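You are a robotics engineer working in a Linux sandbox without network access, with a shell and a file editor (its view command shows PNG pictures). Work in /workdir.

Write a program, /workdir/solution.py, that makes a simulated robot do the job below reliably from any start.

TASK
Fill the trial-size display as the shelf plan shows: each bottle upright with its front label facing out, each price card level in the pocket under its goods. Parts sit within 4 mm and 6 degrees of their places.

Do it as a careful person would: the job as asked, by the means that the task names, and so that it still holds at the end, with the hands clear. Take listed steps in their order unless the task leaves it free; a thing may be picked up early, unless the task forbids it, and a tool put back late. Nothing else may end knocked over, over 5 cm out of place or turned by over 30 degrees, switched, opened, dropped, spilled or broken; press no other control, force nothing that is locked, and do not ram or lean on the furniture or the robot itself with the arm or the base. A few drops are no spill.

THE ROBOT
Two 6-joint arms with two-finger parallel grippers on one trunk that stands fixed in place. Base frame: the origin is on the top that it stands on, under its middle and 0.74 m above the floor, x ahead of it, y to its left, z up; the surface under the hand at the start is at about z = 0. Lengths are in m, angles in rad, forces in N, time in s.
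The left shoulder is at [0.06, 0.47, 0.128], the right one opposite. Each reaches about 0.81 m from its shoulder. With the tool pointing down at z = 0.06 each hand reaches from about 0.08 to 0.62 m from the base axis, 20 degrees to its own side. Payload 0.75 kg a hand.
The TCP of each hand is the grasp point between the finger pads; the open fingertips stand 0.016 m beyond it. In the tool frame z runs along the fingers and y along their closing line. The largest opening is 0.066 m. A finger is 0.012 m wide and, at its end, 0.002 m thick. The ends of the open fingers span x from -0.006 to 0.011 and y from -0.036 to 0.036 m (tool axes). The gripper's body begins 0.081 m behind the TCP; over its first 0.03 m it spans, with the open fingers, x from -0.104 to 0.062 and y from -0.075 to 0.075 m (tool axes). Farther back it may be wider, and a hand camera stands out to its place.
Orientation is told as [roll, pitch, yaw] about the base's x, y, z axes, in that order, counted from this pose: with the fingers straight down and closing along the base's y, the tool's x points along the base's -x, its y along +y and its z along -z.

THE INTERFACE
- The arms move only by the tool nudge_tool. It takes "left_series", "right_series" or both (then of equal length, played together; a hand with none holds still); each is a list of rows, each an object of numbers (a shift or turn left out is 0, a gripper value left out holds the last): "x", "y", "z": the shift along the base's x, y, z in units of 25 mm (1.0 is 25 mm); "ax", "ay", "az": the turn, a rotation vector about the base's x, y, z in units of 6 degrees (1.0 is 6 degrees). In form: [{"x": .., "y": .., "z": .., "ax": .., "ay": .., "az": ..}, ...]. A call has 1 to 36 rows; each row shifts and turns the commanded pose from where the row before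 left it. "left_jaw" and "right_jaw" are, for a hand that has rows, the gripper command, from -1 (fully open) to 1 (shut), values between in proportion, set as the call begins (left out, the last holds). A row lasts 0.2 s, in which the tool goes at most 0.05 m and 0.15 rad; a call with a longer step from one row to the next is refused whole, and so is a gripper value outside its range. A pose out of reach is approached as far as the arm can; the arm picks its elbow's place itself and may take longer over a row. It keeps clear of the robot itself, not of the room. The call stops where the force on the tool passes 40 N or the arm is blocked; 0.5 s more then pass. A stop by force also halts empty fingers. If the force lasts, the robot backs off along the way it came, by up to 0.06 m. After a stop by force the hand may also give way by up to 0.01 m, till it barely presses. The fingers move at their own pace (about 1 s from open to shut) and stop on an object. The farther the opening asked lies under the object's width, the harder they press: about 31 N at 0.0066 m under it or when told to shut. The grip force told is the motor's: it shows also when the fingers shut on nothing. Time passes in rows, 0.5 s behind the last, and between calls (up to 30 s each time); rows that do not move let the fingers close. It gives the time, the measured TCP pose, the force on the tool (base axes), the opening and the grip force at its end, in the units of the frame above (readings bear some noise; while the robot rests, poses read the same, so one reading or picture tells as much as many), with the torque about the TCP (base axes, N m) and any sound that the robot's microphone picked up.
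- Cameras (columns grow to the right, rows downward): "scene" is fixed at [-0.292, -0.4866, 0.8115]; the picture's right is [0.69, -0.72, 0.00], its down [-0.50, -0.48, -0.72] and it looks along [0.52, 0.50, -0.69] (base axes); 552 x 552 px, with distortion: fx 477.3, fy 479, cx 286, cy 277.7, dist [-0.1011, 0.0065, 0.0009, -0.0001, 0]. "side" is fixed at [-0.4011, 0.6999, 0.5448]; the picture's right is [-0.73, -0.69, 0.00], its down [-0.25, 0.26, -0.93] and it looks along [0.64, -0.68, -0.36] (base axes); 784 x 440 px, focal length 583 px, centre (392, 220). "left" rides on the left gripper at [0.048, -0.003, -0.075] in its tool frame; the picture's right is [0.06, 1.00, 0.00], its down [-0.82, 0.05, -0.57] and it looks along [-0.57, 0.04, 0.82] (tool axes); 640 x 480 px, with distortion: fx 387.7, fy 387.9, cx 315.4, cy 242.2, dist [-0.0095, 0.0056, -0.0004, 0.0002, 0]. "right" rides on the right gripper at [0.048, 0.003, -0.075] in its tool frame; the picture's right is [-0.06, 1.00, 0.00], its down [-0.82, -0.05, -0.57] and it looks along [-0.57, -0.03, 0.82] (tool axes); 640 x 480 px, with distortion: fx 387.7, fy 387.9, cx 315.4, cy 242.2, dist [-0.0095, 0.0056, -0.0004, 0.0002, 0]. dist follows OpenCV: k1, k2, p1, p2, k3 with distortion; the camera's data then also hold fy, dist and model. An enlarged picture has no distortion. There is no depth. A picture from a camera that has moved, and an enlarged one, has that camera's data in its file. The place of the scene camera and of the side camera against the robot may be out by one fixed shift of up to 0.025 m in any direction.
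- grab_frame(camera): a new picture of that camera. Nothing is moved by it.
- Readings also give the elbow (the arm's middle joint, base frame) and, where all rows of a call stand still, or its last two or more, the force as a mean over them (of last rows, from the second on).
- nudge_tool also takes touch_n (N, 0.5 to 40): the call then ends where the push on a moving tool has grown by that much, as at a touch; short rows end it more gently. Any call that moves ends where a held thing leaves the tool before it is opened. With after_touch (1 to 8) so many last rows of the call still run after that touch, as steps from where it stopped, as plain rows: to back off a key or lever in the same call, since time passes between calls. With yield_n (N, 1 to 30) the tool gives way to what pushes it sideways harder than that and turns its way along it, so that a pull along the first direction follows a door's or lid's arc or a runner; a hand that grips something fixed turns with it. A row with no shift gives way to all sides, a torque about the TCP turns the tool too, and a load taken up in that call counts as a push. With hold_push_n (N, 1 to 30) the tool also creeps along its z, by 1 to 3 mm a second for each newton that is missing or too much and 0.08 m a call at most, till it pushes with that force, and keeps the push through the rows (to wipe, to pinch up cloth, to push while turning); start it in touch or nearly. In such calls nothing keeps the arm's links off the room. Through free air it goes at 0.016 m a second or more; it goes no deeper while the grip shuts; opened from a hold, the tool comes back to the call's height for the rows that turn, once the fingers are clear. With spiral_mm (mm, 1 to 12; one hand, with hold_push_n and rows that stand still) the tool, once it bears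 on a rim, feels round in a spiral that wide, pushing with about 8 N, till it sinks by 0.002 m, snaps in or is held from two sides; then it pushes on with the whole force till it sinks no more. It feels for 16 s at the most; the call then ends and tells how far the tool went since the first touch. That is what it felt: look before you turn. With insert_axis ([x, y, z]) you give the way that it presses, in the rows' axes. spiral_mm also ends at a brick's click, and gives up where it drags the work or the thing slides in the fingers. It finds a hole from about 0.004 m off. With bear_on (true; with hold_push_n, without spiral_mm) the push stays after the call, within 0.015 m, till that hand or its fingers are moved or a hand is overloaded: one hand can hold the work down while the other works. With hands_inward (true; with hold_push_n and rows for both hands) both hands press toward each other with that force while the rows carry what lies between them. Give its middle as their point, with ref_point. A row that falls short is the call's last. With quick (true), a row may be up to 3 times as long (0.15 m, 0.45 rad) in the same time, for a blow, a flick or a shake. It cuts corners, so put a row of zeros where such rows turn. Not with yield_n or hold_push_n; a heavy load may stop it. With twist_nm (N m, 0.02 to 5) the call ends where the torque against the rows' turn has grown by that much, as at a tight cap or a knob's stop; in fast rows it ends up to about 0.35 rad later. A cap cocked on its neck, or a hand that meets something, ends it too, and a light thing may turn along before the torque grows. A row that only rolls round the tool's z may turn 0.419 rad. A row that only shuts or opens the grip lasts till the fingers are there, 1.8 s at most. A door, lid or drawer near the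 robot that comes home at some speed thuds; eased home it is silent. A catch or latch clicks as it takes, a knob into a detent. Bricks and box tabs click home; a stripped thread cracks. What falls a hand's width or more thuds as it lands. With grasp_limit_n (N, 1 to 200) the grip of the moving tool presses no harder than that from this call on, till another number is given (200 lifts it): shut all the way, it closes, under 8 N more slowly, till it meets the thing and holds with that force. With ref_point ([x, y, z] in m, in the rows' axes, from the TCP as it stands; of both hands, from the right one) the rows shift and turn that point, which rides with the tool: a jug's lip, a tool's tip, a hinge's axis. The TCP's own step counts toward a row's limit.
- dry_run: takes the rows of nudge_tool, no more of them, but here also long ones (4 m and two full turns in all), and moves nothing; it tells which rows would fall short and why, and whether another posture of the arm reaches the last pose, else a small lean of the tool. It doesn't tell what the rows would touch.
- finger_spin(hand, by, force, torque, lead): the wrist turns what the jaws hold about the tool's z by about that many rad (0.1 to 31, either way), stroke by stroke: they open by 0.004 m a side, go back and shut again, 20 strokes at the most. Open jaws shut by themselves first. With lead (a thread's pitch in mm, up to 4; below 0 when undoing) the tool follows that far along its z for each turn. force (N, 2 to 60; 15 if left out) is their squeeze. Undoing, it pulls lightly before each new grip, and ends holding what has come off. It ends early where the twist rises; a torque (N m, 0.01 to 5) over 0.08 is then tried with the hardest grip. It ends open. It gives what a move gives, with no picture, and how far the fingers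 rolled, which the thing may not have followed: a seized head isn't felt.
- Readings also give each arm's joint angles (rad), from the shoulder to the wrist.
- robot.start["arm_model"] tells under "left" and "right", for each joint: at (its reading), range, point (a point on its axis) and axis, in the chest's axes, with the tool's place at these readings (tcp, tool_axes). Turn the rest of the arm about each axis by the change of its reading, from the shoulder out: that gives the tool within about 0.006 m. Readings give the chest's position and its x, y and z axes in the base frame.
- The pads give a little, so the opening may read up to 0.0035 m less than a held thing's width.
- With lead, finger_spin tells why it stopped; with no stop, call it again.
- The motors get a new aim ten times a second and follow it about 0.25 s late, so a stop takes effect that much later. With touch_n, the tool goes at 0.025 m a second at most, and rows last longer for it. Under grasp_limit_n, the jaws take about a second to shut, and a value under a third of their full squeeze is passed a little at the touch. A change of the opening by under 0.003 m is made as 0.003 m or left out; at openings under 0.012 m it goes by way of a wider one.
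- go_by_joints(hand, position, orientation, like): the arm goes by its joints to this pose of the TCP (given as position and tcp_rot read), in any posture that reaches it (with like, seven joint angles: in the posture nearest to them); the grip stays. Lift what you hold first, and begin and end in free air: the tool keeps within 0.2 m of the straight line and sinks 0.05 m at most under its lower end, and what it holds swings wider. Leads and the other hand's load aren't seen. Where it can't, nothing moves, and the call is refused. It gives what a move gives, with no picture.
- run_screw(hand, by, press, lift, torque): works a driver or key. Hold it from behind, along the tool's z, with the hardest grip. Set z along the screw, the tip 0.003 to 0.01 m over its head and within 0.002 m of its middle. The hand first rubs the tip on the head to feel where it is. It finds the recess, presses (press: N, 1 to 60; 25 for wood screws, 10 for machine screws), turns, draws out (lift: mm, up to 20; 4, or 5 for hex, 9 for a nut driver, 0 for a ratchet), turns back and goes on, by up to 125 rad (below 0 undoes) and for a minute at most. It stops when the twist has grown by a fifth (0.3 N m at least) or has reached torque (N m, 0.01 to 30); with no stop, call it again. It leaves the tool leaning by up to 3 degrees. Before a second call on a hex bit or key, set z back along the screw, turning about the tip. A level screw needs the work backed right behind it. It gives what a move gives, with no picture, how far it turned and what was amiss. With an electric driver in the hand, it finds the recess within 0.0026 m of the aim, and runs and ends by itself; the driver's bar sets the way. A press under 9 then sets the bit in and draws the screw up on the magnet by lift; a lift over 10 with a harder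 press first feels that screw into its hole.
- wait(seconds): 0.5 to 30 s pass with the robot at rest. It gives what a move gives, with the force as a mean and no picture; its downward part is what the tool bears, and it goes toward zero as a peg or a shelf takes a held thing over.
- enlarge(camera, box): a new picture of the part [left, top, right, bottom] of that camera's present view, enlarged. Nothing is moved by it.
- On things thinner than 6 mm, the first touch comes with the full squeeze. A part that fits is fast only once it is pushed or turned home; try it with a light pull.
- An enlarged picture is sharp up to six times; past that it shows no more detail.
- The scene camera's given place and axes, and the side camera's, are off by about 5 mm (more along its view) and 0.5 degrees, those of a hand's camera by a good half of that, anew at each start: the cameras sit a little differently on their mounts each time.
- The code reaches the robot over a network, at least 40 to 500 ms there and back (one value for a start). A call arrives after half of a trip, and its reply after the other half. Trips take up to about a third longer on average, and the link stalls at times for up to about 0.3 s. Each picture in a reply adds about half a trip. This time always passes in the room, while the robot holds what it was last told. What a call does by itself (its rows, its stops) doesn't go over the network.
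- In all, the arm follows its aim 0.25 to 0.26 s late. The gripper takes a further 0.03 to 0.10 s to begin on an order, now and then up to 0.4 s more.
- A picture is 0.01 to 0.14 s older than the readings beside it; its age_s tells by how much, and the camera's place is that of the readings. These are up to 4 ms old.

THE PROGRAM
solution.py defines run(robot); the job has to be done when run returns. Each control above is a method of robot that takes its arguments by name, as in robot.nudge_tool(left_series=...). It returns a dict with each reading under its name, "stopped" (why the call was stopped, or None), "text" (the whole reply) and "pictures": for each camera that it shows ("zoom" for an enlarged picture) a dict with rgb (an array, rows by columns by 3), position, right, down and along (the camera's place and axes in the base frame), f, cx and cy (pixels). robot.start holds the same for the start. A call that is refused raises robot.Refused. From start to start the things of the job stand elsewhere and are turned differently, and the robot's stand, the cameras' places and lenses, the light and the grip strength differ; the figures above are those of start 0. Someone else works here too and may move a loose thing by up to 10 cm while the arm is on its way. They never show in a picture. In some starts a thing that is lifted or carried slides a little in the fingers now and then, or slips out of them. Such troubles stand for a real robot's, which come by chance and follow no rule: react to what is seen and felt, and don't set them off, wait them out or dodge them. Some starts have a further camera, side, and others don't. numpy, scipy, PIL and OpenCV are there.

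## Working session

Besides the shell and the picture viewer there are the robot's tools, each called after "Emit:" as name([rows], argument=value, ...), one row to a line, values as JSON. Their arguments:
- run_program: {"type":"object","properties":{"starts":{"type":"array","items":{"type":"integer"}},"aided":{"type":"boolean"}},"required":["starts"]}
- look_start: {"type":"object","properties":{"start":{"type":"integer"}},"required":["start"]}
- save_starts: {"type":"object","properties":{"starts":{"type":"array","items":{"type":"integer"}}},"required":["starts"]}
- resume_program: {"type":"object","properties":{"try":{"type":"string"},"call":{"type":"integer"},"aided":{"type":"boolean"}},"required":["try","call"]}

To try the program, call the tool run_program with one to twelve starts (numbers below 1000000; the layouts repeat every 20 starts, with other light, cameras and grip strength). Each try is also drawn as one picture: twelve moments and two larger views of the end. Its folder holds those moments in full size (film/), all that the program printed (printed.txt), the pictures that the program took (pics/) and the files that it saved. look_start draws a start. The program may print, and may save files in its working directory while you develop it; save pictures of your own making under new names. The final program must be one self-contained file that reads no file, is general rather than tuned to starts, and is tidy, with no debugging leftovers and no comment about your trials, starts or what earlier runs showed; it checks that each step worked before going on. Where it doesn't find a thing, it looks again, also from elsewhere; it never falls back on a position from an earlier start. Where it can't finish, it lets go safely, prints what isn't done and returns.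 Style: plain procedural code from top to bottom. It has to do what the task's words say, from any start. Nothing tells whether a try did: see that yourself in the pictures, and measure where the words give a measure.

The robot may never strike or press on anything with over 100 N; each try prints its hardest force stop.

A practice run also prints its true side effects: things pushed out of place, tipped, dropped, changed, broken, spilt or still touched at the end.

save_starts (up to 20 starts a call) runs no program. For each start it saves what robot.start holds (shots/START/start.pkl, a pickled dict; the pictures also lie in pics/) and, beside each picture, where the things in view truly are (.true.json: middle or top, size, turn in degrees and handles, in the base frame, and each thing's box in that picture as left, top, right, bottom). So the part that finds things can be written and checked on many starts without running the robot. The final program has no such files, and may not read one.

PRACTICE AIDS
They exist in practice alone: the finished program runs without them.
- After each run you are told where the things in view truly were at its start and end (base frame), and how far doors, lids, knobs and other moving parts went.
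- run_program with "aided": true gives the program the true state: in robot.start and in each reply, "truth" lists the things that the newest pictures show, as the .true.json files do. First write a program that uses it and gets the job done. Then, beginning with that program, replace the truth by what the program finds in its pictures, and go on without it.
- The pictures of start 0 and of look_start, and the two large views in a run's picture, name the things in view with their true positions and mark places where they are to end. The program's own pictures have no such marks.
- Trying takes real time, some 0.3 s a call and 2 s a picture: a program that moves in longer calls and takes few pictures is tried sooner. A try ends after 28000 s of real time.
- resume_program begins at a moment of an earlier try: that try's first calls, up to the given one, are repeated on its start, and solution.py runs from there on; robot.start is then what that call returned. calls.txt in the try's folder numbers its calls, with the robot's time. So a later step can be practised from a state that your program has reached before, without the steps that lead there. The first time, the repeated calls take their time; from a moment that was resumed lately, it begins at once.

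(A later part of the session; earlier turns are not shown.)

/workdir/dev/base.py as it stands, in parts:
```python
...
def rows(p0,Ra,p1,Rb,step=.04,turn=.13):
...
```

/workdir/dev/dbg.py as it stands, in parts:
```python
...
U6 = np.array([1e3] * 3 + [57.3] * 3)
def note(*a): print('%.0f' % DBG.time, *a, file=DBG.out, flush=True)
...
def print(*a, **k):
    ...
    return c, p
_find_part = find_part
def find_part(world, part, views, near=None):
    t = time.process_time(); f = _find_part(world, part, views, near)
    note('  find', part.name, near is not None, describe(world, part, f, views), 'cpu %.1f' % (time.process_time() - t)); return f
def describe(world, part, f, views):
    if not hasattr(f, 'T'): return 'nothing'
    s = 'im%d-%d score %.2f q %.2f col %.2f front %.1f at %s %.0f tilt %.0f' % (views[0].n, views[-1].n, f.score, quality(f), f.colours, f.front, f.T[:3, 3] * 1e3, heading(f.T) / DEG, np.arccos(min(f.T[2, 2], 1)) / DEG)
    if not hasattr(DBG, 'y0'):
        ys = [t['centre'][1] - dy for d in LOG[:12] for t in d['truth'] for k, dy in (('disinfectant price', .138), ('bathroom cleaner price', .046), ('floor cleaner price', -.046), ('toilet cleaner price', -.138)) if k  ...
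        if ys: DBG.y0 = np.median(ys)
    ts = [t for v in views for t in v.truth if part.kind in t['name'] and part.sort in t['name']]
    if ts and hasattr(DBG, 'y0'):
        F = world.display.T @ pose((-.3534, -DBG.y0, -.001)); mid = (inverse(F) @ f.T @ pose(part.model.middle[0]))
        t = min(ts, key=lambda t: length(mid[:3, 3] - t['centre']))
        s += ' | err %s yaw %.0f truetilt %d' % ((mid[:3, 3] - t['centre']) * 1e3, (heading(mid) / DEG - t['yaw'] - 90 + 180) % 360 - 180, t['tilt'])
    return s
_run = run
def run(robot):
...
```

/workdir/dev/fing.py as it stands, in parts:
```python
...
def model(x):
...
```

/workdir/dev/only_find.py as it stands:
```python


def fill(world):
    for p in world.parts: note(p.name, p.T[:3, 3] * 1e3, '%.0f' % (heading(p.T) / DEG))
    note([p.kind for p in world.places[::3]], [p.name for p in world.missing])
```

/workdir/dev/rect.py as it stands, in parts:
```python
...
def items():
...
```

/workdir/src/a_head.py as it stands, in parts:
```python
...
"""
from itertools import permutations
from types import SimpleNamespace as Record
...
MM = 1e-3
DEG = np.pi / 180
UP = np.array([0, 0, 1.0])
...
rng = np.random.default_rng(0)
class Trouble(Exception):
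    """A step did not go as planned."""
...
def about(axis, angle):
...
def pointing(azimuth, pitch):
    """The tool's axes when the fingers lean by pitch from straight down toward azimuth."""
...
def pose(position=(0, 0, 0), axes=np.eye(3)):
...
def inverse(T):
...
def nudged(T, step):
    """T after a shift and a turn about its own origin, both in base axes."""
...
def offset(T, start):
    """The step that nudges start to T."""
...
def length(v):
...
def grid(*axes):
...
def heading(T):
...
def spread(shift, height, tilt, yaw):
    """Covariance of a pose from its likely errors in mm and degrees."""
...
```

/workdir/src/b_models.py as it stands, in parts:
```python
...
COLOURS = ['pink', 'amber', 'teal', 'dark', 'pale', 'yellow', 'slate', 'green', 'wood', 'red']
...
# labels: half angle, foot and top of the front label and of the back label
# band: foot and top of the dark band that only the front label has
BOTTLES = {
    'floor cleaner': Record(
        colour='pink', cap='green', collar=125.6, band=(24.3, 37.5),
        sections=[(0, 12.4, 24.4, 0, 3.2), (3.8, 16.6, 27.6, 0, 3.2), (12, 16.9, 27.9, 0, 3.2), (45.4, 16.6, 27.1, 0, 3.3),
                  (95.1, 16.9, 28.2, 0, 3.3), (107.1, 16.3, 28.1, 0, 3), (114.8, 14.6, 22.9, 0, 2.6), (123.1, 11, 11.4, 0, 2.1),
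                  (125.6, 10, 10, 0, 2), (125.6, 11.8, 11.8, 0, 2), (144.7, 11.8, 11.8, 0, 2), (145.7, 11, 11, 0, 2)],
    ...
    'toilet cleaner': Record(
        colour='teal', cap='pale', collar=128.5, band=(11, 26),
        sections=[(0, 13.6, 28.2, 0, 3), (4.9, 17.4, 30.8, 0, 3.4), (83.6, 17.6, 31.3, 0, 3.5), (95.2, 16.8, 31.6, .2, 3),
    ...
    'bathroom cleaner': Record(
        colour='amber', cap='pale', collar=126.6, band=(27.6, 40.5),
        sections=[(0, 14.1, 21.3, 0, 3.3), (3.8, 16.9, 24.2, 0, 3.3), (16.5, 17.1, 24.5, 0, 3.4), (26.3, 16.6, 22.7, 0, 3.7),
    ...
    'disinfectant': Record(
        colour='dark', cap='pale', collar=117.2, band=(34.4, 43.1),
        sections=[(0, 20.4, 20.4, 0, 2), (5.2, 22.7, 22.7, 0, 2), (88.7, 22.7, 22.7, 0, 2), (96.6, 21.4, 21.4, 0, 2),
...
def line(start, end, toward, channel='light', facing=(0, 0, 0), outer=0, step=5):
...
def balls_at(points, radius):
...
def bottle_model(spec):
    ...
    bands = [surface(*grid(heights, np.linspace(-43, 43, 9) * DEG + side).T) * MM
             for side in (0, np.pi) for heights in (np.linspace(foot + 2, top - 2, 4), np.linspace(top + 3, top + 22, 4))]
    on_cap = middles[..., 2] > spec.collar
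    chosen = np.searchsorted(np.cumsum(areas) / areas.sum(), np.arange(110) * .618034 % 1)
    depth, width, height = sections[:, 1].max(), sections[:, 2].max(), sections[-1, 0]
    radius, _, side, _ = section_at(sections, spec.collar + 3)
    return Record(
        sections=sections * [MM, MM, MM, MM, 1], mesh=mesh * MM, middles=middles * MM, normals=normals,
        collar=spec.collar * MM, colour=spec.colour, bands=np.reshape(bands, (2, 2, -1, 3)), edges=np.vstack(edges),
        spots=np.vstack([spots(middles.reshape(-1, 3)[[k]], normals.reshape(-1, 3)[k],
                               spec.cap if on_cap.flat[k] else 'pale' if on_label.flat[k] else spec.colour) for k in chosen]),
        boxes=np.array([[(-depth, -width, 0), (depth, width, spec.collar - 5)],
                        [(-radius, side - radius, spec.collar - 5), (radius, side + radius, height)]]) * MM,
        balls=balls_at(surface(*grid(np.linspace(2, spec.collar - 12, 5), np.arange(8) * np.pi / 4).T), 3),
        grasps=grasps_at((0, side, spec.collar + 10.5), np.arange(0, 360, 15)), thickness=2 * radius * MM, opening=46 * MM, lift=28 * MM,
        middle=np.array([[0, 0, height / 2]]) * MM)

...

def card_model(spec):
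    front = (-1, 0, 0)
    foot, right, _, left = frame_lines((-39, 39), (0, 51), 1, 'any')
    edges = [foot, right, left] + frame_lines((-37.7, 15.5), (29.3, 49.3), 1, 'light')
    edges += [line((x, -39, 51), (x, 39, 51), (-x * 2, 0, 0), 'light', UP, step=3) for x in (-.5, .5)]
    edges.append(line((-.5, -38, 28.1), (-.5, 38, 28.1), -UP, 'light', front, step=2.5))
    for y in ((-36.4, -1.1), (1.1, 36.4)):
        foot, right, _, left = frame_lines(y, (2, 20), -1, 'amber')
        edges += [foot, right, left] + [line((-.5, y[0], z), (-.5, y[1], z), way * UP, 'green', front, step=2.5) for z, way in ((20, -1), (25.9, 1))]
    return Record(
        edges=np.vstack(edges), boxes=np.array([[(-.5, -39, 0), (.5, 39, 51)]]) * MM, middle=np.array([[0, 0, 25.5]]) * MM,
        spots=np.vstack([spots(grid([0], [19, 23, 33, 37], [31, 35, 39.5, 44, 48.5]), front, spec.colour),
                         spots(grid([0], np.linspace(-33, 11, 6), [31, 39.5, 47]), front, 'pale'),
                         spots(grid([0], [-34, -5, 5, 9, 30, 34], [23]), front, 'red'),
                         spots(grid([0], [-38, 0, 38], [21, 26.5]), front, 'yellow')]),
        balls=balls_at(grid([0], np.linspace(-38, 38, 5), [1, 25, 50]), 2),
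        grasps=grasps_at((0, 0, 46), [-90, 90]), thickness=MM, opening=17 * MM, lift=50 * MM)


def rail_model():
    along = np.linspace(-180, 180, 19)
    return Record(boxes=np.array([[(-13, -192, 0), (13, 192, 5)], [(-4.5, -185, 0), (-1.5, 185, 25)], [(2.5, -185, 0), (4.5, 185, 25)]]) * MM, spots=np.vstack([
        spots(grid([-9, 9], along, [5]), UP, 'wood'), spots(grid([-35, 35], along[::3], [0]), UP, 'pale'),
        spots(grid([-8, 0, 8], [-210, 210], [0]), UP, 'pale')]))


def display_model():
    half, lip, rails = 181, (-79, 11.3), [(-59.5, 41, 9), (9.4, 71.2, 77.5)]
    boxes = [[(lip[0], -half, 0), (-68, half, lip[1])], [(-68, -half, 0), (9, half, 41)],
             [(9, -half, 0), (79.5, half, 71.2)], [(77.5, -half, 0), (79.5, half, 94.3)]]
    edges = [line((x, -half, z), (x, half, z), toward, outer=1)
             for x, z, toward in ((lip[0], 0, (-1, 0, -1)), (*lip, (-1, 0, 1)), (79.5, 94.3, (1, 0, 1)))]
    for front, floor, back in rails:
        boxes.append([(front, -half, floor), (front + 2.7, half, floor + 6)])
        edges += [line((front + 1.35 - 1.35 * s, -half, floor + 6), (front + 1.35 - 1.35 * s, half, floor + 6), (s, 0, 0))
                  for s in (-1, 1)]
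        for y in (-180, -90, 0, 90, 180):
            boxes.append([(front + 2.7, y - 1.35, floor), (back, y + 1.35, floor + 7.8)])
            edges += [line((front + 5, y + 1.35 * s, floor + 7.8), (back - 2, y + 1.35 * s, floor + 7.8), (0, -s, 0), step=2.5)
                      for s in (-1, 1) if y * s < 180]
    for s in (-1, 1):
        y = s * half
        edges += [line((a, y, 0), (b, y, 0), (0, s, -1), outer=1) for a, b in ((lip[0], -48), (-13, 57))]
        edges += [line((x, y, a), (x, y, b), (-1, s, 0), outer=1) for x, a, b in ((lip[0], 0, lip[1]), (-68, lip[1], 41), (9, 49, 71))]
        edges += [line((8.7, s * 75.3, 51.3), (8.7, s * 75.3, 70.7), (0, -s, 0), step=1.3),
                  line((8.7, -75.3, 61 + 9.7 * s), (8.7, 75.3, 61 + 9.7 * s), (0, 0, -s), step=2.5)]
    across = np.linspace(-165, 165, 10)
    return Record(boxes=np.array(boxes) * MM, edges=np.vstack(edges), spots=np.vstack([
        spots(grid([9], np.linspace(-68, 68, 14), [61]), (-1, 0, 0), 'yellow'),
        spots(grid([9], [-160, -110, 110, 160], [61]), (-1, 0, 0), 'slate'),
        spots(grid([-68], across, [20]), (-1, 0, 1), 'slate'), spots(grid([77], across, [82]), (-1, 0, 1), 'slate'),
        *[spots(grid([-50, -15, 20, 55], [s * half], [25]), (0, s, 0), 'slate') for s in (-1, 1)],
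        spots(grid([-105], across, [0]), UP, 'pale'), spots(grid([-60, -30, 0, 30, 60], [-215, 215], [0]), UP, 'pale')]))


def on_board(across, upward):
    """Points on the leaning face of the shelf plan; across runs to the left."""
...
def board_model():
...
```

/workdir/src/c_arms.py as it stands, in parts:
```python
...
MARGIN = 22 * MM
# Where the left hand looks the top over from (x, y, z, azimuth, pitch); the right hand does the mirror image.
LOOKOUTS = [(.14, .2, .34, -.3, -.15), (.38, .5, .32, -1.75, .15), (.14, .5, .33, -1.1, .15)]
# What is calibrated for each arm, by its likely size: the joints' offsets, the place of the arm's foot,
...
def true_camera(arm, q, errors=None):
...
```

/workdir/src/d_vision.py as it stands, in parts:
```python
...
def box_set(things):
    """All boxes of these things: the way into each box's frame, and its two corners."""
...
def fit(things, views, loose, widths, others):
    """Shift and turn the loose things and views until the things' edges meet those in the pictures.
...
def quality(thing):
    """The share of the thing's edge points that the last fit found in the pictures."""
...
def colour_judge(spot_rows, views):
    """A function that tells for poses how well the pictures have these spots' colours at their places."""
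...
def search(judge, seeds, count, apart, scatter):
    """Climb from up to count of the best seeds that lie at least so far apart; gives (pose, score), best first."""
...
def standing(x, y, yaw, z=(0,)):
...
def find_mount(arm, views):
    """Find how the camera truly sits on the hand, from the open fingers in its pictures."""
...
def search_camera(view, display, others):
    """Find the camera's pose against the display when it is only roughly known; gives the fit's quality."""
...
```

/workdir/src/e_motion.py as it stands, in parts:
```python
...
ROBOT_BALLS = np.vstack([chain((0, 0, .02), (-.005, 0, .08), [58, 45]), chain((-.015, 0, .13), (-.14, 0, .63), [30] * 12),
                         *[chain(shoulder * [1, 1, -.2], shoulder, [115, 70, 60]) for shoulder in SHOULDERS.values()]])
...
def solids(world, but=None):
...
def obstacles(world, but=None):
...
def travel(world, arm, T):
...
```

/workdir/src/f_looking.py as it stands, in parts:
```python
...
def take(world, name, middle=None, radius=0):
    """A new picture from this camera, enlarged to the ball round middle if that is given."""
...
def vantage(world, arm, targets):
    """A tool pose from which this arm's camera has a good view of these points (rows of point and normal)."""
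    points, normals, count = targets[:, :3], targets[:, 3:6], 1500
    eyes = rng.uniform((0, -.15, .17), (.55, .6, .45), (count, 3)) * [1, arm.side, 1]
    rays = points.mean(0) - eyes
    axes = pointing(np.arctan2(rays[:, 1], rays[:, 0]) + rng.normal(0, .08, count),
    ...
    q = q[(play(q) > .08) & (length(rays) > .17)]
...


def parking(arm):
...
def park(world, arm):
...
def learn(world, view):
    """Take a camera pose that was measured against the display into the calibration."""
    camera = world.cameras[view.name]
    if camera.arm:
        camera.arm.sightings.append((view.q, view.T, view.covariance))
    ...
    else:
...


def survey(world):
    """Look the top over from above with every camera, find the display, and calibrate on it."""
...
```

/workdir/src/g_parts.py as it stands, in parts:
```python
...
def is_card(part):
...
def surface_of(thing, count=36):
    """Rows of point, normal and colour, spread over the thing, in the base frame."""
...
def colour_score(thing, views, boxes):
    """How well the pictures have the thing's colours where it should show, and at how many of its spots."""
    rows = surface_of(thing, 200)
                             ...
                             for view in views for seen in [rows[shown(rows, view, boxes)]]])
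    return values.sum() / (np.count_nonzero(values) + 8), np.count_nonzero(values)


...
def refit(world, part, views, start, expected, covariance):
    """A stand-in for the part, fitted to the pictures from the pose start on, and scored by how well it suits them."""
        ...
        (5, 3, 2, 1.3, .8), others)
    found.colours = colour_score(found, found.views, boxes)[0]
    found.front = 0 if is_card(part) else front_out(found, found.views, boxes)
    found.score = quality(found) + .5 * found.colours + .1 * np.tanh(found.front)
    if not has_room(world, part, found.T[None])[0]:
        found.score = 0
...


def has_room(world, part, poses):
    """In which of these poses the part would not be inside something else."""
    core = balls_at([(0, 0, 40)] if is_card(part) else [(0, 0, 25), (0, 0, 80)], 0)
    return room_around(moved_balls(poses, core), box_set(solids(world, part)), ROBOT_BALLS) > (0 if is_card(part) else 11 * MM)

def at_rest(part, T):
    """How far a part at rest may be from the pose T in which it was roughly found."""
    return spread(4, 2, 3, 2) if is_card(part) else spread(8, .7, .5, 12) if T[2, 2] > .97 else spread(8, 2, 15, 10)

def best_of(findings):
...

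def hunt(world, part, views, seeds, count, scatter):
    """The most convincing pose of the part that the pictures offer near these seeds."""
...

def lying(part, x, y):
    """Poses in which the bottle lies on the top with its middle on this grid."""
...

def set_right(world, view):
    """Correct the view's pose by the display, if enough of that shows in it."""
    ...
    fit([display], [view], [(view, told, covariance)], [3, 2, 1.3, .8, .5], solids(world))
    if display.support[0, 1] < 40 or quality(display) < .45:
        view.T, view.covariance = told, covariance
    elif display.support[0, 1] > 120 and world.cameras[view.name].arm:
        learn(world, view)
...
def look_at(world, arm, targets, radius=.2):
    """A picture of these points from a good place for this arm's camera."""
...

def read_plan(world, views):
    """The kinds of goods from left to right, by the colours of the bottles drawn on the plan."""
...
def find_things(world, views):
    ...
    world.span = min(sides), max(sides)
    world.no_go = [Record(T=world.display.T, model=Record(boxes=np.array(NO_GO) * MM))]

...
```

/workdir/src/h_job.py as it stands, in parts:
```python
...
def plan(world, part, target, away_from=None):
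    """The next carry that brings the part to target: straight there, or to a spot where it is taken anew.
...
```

View /workdir/v/a.png

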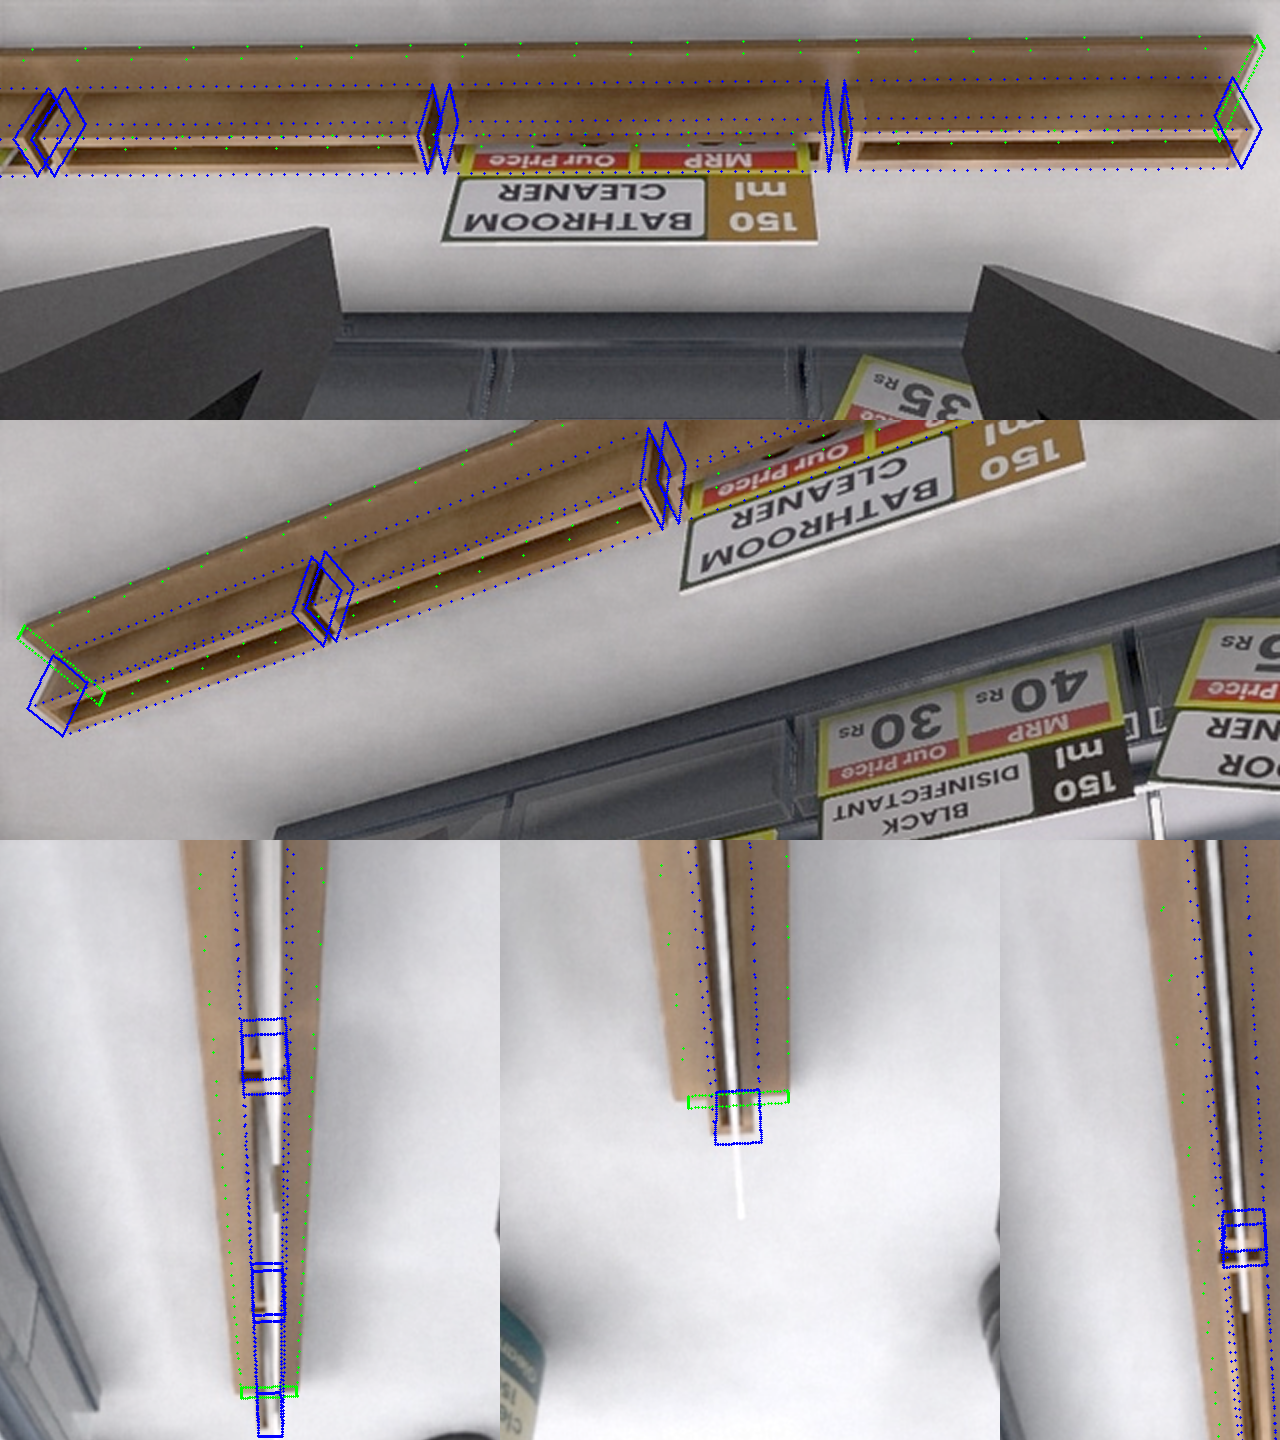

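```bash
cd /workdir && cat > dev/ed.py <<'E'
def sub(f,a,b):
    f='/workdir/src/'+f; s=open(f).read(); assert s.count(a)>=1,(f,a); open(f,'w').write(s.replace(a,b,1))
def cut(f,a,b,new):
    "replace from a up to (not including) b; b None: to the end"
    f='/workdir/src/'+f; s=open(f).read(); i=s.index(a); j=len(s) if b is None else s.index(b,i+1); open(f,'w').write(s[:i]+new+s[j:])
E
cd dev && python3 - <<'E'
from ed import *
cut('b_models.py','def rail_model','def display_model','''def rail_model():
    front, back, half, along = -12.5, 16, 184, np.linspace(-178, 178, 19)
    edges = [line((x, -half, z), (x, half, z), (-np.sign(x), 0, 2.5 - z), 'amber', outer=1, step=9) for x in (front, back) for z in (0, 5)]
    edges += [line((front, y, z), (back, y, z), (0, -np.sign(y), 2.5 - z), 'amber', outer=1, step=1.5) for y in (-half, half) for z in (0, 5)]
    boxes = [[(front, -half, 0), (back, half, 5)], [(-4.5, -181, 0), (-2.5, 181, 24.5)], [(2.5, -181, 0), (4.5, 181, 24.5)]]
    return Record(boxes=np.array(boxes) * MM, edges=np.vstack(edges), slots=grid([0], [138, 46, -46, -138], [4]) * MM, spots=np.vstack([
        spots(grid([-8, 11], along, [5]), UP, 'wood'), spots(grid([-35, 38], along[::3], [0]), UP, 'pale'),
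        spots(grid([-8, -2, 4, 10], [-178, -172, 172, 178], [5]), UP, 'wood'),
        spots(grid([-8, -2, 4, 10], [-200, -192, 192, 200], [0]), UP, 'pale')]))


''')
sub('b_models.py','def card_model(spec):\n    front = (-1, 0, 0)','def card_model(spec):\n    front, patch = (-1, 0, 0), grid([0], [18.5, 21, 34, 37], [30.5, 35, 39.5, 44, 49])')
sub('b_models.py',"""        spots=np.vstack([spots(grid([0], [19, 23, 33, 37], [31, 35, 39.5, 44, 48.5]), front, spec.colour),""","""        patch=spots(patch, front, spec.colour),
        spots=np.vstack([spots(patch, front, spec.colour),""")
sub('b_models.py',"colour='dark', cap='pale', collar=117.2,","colour='dark', cap='pale', crisp=.75, collar=117.2,")
sub('b_models.py',"colour='pink', cap='green',","colour='pink', cap='green', crisp=.53,")
sub('b_models.py',"colour='teal', cap='pale',","colour='teal', cap='pale', crisp=.47,")
sub('b_models.py',"colour='amber', cap='pale',","colour='amber', cap='pale', crisp=.57,")
sub('b_models.py',"# band: foot and top of the dark band that only the front label has","# band: foot and top of the dark band that only the front label has\n# crisp: the share of its edges that a picture usually shows")
sub('b_models.py',"collar=spec.collar * MM, colour=spec.colour,","collar=spec.collar * MM, colour=spec.colour, crisp=spec.crisp,")
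sub('b_models.py',"thickness=MM, opening=17 * MM,","crisp=.5, thickness=MM, opening=17 * MM,")
sub('g_parts.py',"found.score = quality(found) + .5 * found.colours + .1 * np.tanh(found.front)","found.score = .5 * quality(found) / part.model.crisp + .5 * found.colours + .1 * np.tanh(found.front)")
sub('g_parts.py',"box_set(solids(world, part)), ROBOT_BALLS) > (0 if is_card(part) else 11 * MM)","obstacles(world, part), ROBOT_BALLS) > 11 * MM")
sub('g_parts.py',"""    core = balls_at([(0, 0, 40)] if is_card(part) else [(0, 0, 25), (0, 0, 80)], 0)
""","""    core = balls_at([(0, 0, 25), (0, 0, 80)], 0)
""")
sub('g_parts.py','''"""In which of these poses the part would not be inside something else."""''','''"""In which of these poses the bottle would not be inside something else."""''')
sub('g_parts.py',"    if not has_room(world, part, found.T[None])[0]:","    if not is_card(part) and not has_room(world, part, found.T[None])[0]:")
cut('g_parts.py','def hunt(','def lying','''def hunt(world, bottle, views, seeds, scatter):
    """The most convincing pose of the bottle that the pictures offer near these seeds."""
    best = best_of([])
    for T, colours in search(colour_judge(bottle.model.spots, views), seeds[has_room(world, bottle, seeds)], 6, .04, scatter):
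        if colours > max(best.score - .6, 0):
            starts = [T, T @ pose(axes=about(2, np.pi))]
            best = best_of([best] + [refit(world, bottle, views, start, start, at_rest(bottle, start)) for start in starts])
    return best


''')
cut('g_parts.py','def find_part','def set_right','''def find_bottle(world, bottle, views, near=None):
    """Look for the bottle, standing or lying, all over the top or round near."""
    low, high = ((.03, -.56), (.63, .6)) if near is None else (near[:2] - .14, near[:2] + .14)
    x, y = [np.arange(a, b, .012) for a, b in zip(low, high)]
    found = hunt(world, bottle, views, standing(x, y, np.arange(0, 180, 30) * DEG), spread(7, 0, 0, 12))
    if found.score < PLAIN:
        found = best_of([found, hunt(world, bottle, views, lying(bottle, x[::2], y[::2]), spread(10, 0, 0, 8))])
    return found


def refit_widely(world, part, views, expected, covariance, tries=5):
    """The best of several fits that start at and round the expected pose."""
    steps = rng.multivariate_normal(np.zeros(6), covariance, tries) * (np.arange(tries) > 0)[:, None]
    return best_of([refit(world, part, views, start, expected, covariance) for start in nudged(expected, steps)])


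CONVINCING, PLAIN = .5, .7


''')
sub('g_parts.py','''    if display.support[0, 1] < 40 or quality(display) < .45:
        view.T, view.covariance = told, covariance
    elif''','''    if display.support[0, 0] > 300 and quality(display) < .45:
        view.T = told
        search_camera(view, display, solids(world))
        fit([display], [view], [(view, view.T, 4 * covariance)], [.8, .5], solids(world))
    if display.support[0, 1] < 40 or quality(display) < .45:
        view.T, view.covariance = told, covariance
    elif''')
cut('g_parts.py','def read_plan',None,'''def kinds_by_colour(world, patches, views):
    """Which kind of goods each of four patches (pose, spots) stands for by its colour; None if that isn't clear."""
    boxes = box_set([part for part in world.parts if not is_card(part)] + [world.display])
    suits = np.array([[colour_score(Record(T=T, model=Record(spots=np.c_[rows[:, :6], [COLOURS.index(spec.colour)] * len(rows)])), views, boxes)
                       for spec in BOTTLES.values()] for T, rows in patches])
    second, best = sorted(permutations(range(4)), key=lambda order: suits[range(4), order].sum())[-2:]
    clear = suits[range(4), best].sum() - suits[range(4), second].sum() > .4
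    return [list(BOTTLES)[k] for k in best] if clear else None


def find_fixture(model, views, x, scatter):
    seeds = standing(x, np.arange(-.4, .45, .015), np.arange(-30, 31, 3) * DEG)
    return Record(model=model, T=search(colour_judge(model.spots, views), seeds, 3, .05, scatter)[0][0])


def find_bottles(world, views):
    missing = [Record(name=kind + ' bottle', kind=kind, sort='bottle', model=bottle_model(spec)) for kind, spec in BOTTLES.items() for _ in range(2)]
    for attempt in range(6):
        for bottle in missing:
            found = find_bottle(world, bottle, views)
            if found.score > CONVINCING:
                bottle.T = found.T
                world.parts.append(bottle)
        missing = [bottle for bottle in missing if not hasattr(bottle, 'T')]
        if not missing:
            break
        for arm in world.arms:
            patch = grid((.15, .45, .3)[attempt % 3] + np.array([-.07, 0, .07]), world.display.T[1, 3] + arm.side * np.arange(.2, .4, .06), [.06])
            views.append(look_at(world, arm, np.c_[patch, np.tile(UP, (len(patch), 1))], 1))


def find_cards(world):
    slots = world.rail.T @ pose(world.rail.model.slots)
    cards = [Record(sort='card', model=card_model(spec), T=T) for spec, T in zip(BOTTLES.values(), slots)]
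    views = []
    for attempt in range(3):
        for arm, pair in zip(world.arms[::(-1) ** attempt], (cards[:2], cards[2:])):
            faces = np.vstack([surface_of(card) for card in pair])
            views.append(look_at(world, arm, faces[faces[:, 2] > .03], .11))
        found = [refit_widely(world, card, views, card.T, at_rest(card, card.T)) for card in cards]
        kinds = kinds_by_colour(world, [(each.T, each.model.patch) for each in found], views)
        if kinds and min(map(quality, found)) > .3:
            break
    for kind, each in zip(kinds or [], found):
        if quality(each) > .25:
            world.parts.append(Record(name=kind + ' card', kind=kind, sort='card', model=card_model(BOTTLES[kind]), T=each.T))


def read_plan(world, views):
    """Work out each part's place from the order of the bottles drawn on the plan."""
    board = world.board
    drawings = [(board.T, spots(on_board(lane + np.array([0, 12, 24]), [92, 97, 102, 160, 166]), board.model.normal, 'pale'))
                for lane in board.model.lanes]
    kinds = kinds_by_colour(world, drawings, views)
    for arm in world.arms:
        kinds = kinds or kinds_by_colour(world, drawings, [look_at(world, arm, surface_of(board), .25)])
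    if not kinds:
        raise Trouble('the shelf plan cannot be read')
    for kind, y in zip(kinds, (135, 45, -45, -135)):
        for row, (sort, x, z) in enumerate((('card', -72.7, 11.3), ('bottle', 43.9, 71.2), ('bottle', -24.1, 41))):
            world.places.append(Record(sort=sort, kind=kind, row=row, T=world.display.T @ pose(np.array([x, y, z]) * MM), part=None, tries=0))


def find_things(world, views):
    world.board = find_fixture(board_model(), views, np.arange(.3, .65, .015), spread(10, 0, 0, 3))
    world.rail = find_fixture(rail_model(), views, np.arange(.05, .5, .008), spread(8, 0, 0, 1.5))
    fit([world.rail], views, [(world.rail, world.rail.T, spread(15, .5, .1, 2))], (8, 5, 3, 2, 1.3), [world.display])
    world.fixtures = [world.display, world.board, world.rail]
    high, world.no_go = world.no_go, [Record(T=world.display.T, model=Record(boxes=np.array(NO_GO) * MM))]
    find_bottles(world, views)
    find_cards(world)
    read_plan(world, views)
    sides = [part.T[1, 3] for part in world.parts]
    world.span = min(sides), max(sides)


# Round the display, in mm: its clear pockets, the wall behind it and the strip on the right where other work stands.
NO_GO = [[(-77, -180, 0), (-68, 180, 41)], [(320, -900, 0), (600, 900, 900)], [(-500, -900, 0), (500, -405, 100)]]
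''')
sub('g_parts.py','    high, world.no_go = world.no_go, [Record','    world.no_go = [Record')
sub('g_parts.py',"    return values.sum() / (np.count_nonzero(values) + 8), np.count_nonzero(values)","    return values.sum() / (np.count_nonzero(values) + 8)")
sub('g_parts.py',"where it should show, and at how many of its spots.","where it should show.")
sub('g_parts.py',"colour_score(found, found.views, boxes)[0]","colour_score(found, found.views, boxes)")
sub('g_parts.py',"return spread(4, 2, 3, 2) if is_card(part)","return spread(3, 2, 2, 1.5) if is_card(part)")
sub('c_arms.py',"""# Where the left hand looks the top over from (x, y, z, azimuth, pitch); the right hand does the mirror image.
LOOKOUTS = [(.14, .2, .34, -.3, -.15), (.38, .5, .32, -1.75, .15), (.14, .5, .33, -1.1, .15)]""",
"""# Where the left hand looks the top over from: x, y from the display's middle, z, azimuth and pitch.
# The right hand does the mirror image.
LOOKOUTS = [(.16, .16, .35, -.2, -.15), (.4, .4, .34, -1.75, .1)]""")
cut('f_looking.py','def survey',None,'''def find_display(display, views):
    seeds = standing(np.arange(.15, .6, .02), np.arange(-.4, .4, .02), np.arange(-30, 31, 6) * DEG)
    display.T = search(colour_judge(display.model.spots, views), seeds, 3, .06, spread(12, 0, 0, 3))[0][0]


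def survey(world):
    """Look the top over from above with every camera, find the display, and calibrate on it."""
    display = world.display
    for arm in world.arms:
        travel(world, arm, parking(arm))
    views = [take(world, name) for name in world.cameras]
    find_display(display, views)
    for arm in world.arms:
        for x, y, z, azimuth, pitch in LOOKOUTS:
            travel(world, arm, pose((x, display.T[1, 3] + arm.side * y, z), pointing(arm.side * azimuth, pitch)))
            views.append(take(world, arm.name))
        park(world, arm)
        own = [view for view in views if view.name == arm.name]
        find_mount(arm, own)
        for view in own:
            view.T = true_camera(arm, view.q)
    find_display(display, views)
    guesses, weights = [], []
    for view in views:
        told = view.T
        view.sure = search_camera(view, display, []) > .42
        guesses.append(offset(told @ inverse(view.T) @ display.T, display.T))
        weights.append([1, 1, 1, 1, 1, 1 if world.cameras[view.name].arm else 30])
    for view, guess in zip(views, guesses):
        view.sure &= length((guess - np.median(guesses, 0))[:2]) < .07
    sure = [view.sure for view in views]
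    if sum(sure) < 3:
        raise Trouble('the display is not to be found')
    rough = display.T
    display.T = nudged(rough, np.average(np.array(guesses)[sure], 0, np.array(weights)[sure]) * [1, 1, 0, 0, 0, 1])
    for view in compress(views, sure):
        view.T = display.T @ inverse(rough) @ view.T
        learn(world, view)
        view.covariance = view.covariance + spread(.5, .5, .05, .05)
    for view in views:
        if not view.sure:
            view.T, view.covariance = camera_pose(world, view), 4 * world.cameras[view.name].covariance
    return views
''')
sub('f_looking.py',"view.T, view.covariance = camera_pose(world, view), 4 * world.cameras[view.name].covariance","camera = world.cameras[view.name]\n            view.T, view.covariance = true_camera(camera.arm, view.q) if camera.arm else camera.T, 4 * camera.covariance")
sub('a_head.py','from itertools import permutations','from itertools import compress, permutations')
sub('f_looking.py',"targets[:, 3:6], 1500\n    eyes = rng.uniform((0, -.15, .17), (.55, .6, .45), (count, 3))","targets[:, 3:6], 4000\n    eyes = rng.uniform((-.08, -.2, .13), (.55, .6, .42), (count, 3))")
sub('f_looking.py',"[:120]","[:200]")
s=open('/workdir/dev/dbg.py').read()
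s=s.replace("_find_part = find_part\ndef find_part(","_find_part = find_bottle\ndef find_bottle(").replace("def describe(","""_refit_widely = refit_widely
def refit_widely(world, part, views, expected, *a):
    f = _refit_widely(world, part, views, expected, *a)
    note('   fit', getattr(part, 'name', 'slot'), describe(world, part, f, views), 'moved', offset(f.T, expected) * U6, 'sd', np.sqrt(np.diag(f.covariance)) * U6, [(v.name[:2], int(a), int(b)) for v, (a, b) in zip(views, f.support)]); return f
def describe(""").replace("if part.kind in t['name'] and","if getattr(part, 'kind', 'trial') in t['name'] and")
s=s.replace("_run = run","""_survey = survey
def survey(world):
    vs = _survey(world); note('survey', [(v.name, bool(v.sure)) for v in vs], world.display.T[:2, 3] * 1e3, '%.1f' % (heading(world.display.T) / DEG), [a.errors[:9] * 1e3 for a in world.arms]); return vs
_run = run""")
open('/workdir/dev/dbg.py','w').write(s)
E
cd /workdir && ./mk.sh dev/dbg.py dev/only_find.py && python3 - <<'E'
import sys; sys.path.insert(0,'dev')
from lib import *
rail_model(); card_model(BOTTLES['disinfectant']); print('ok')
E
```

```text
ok
```

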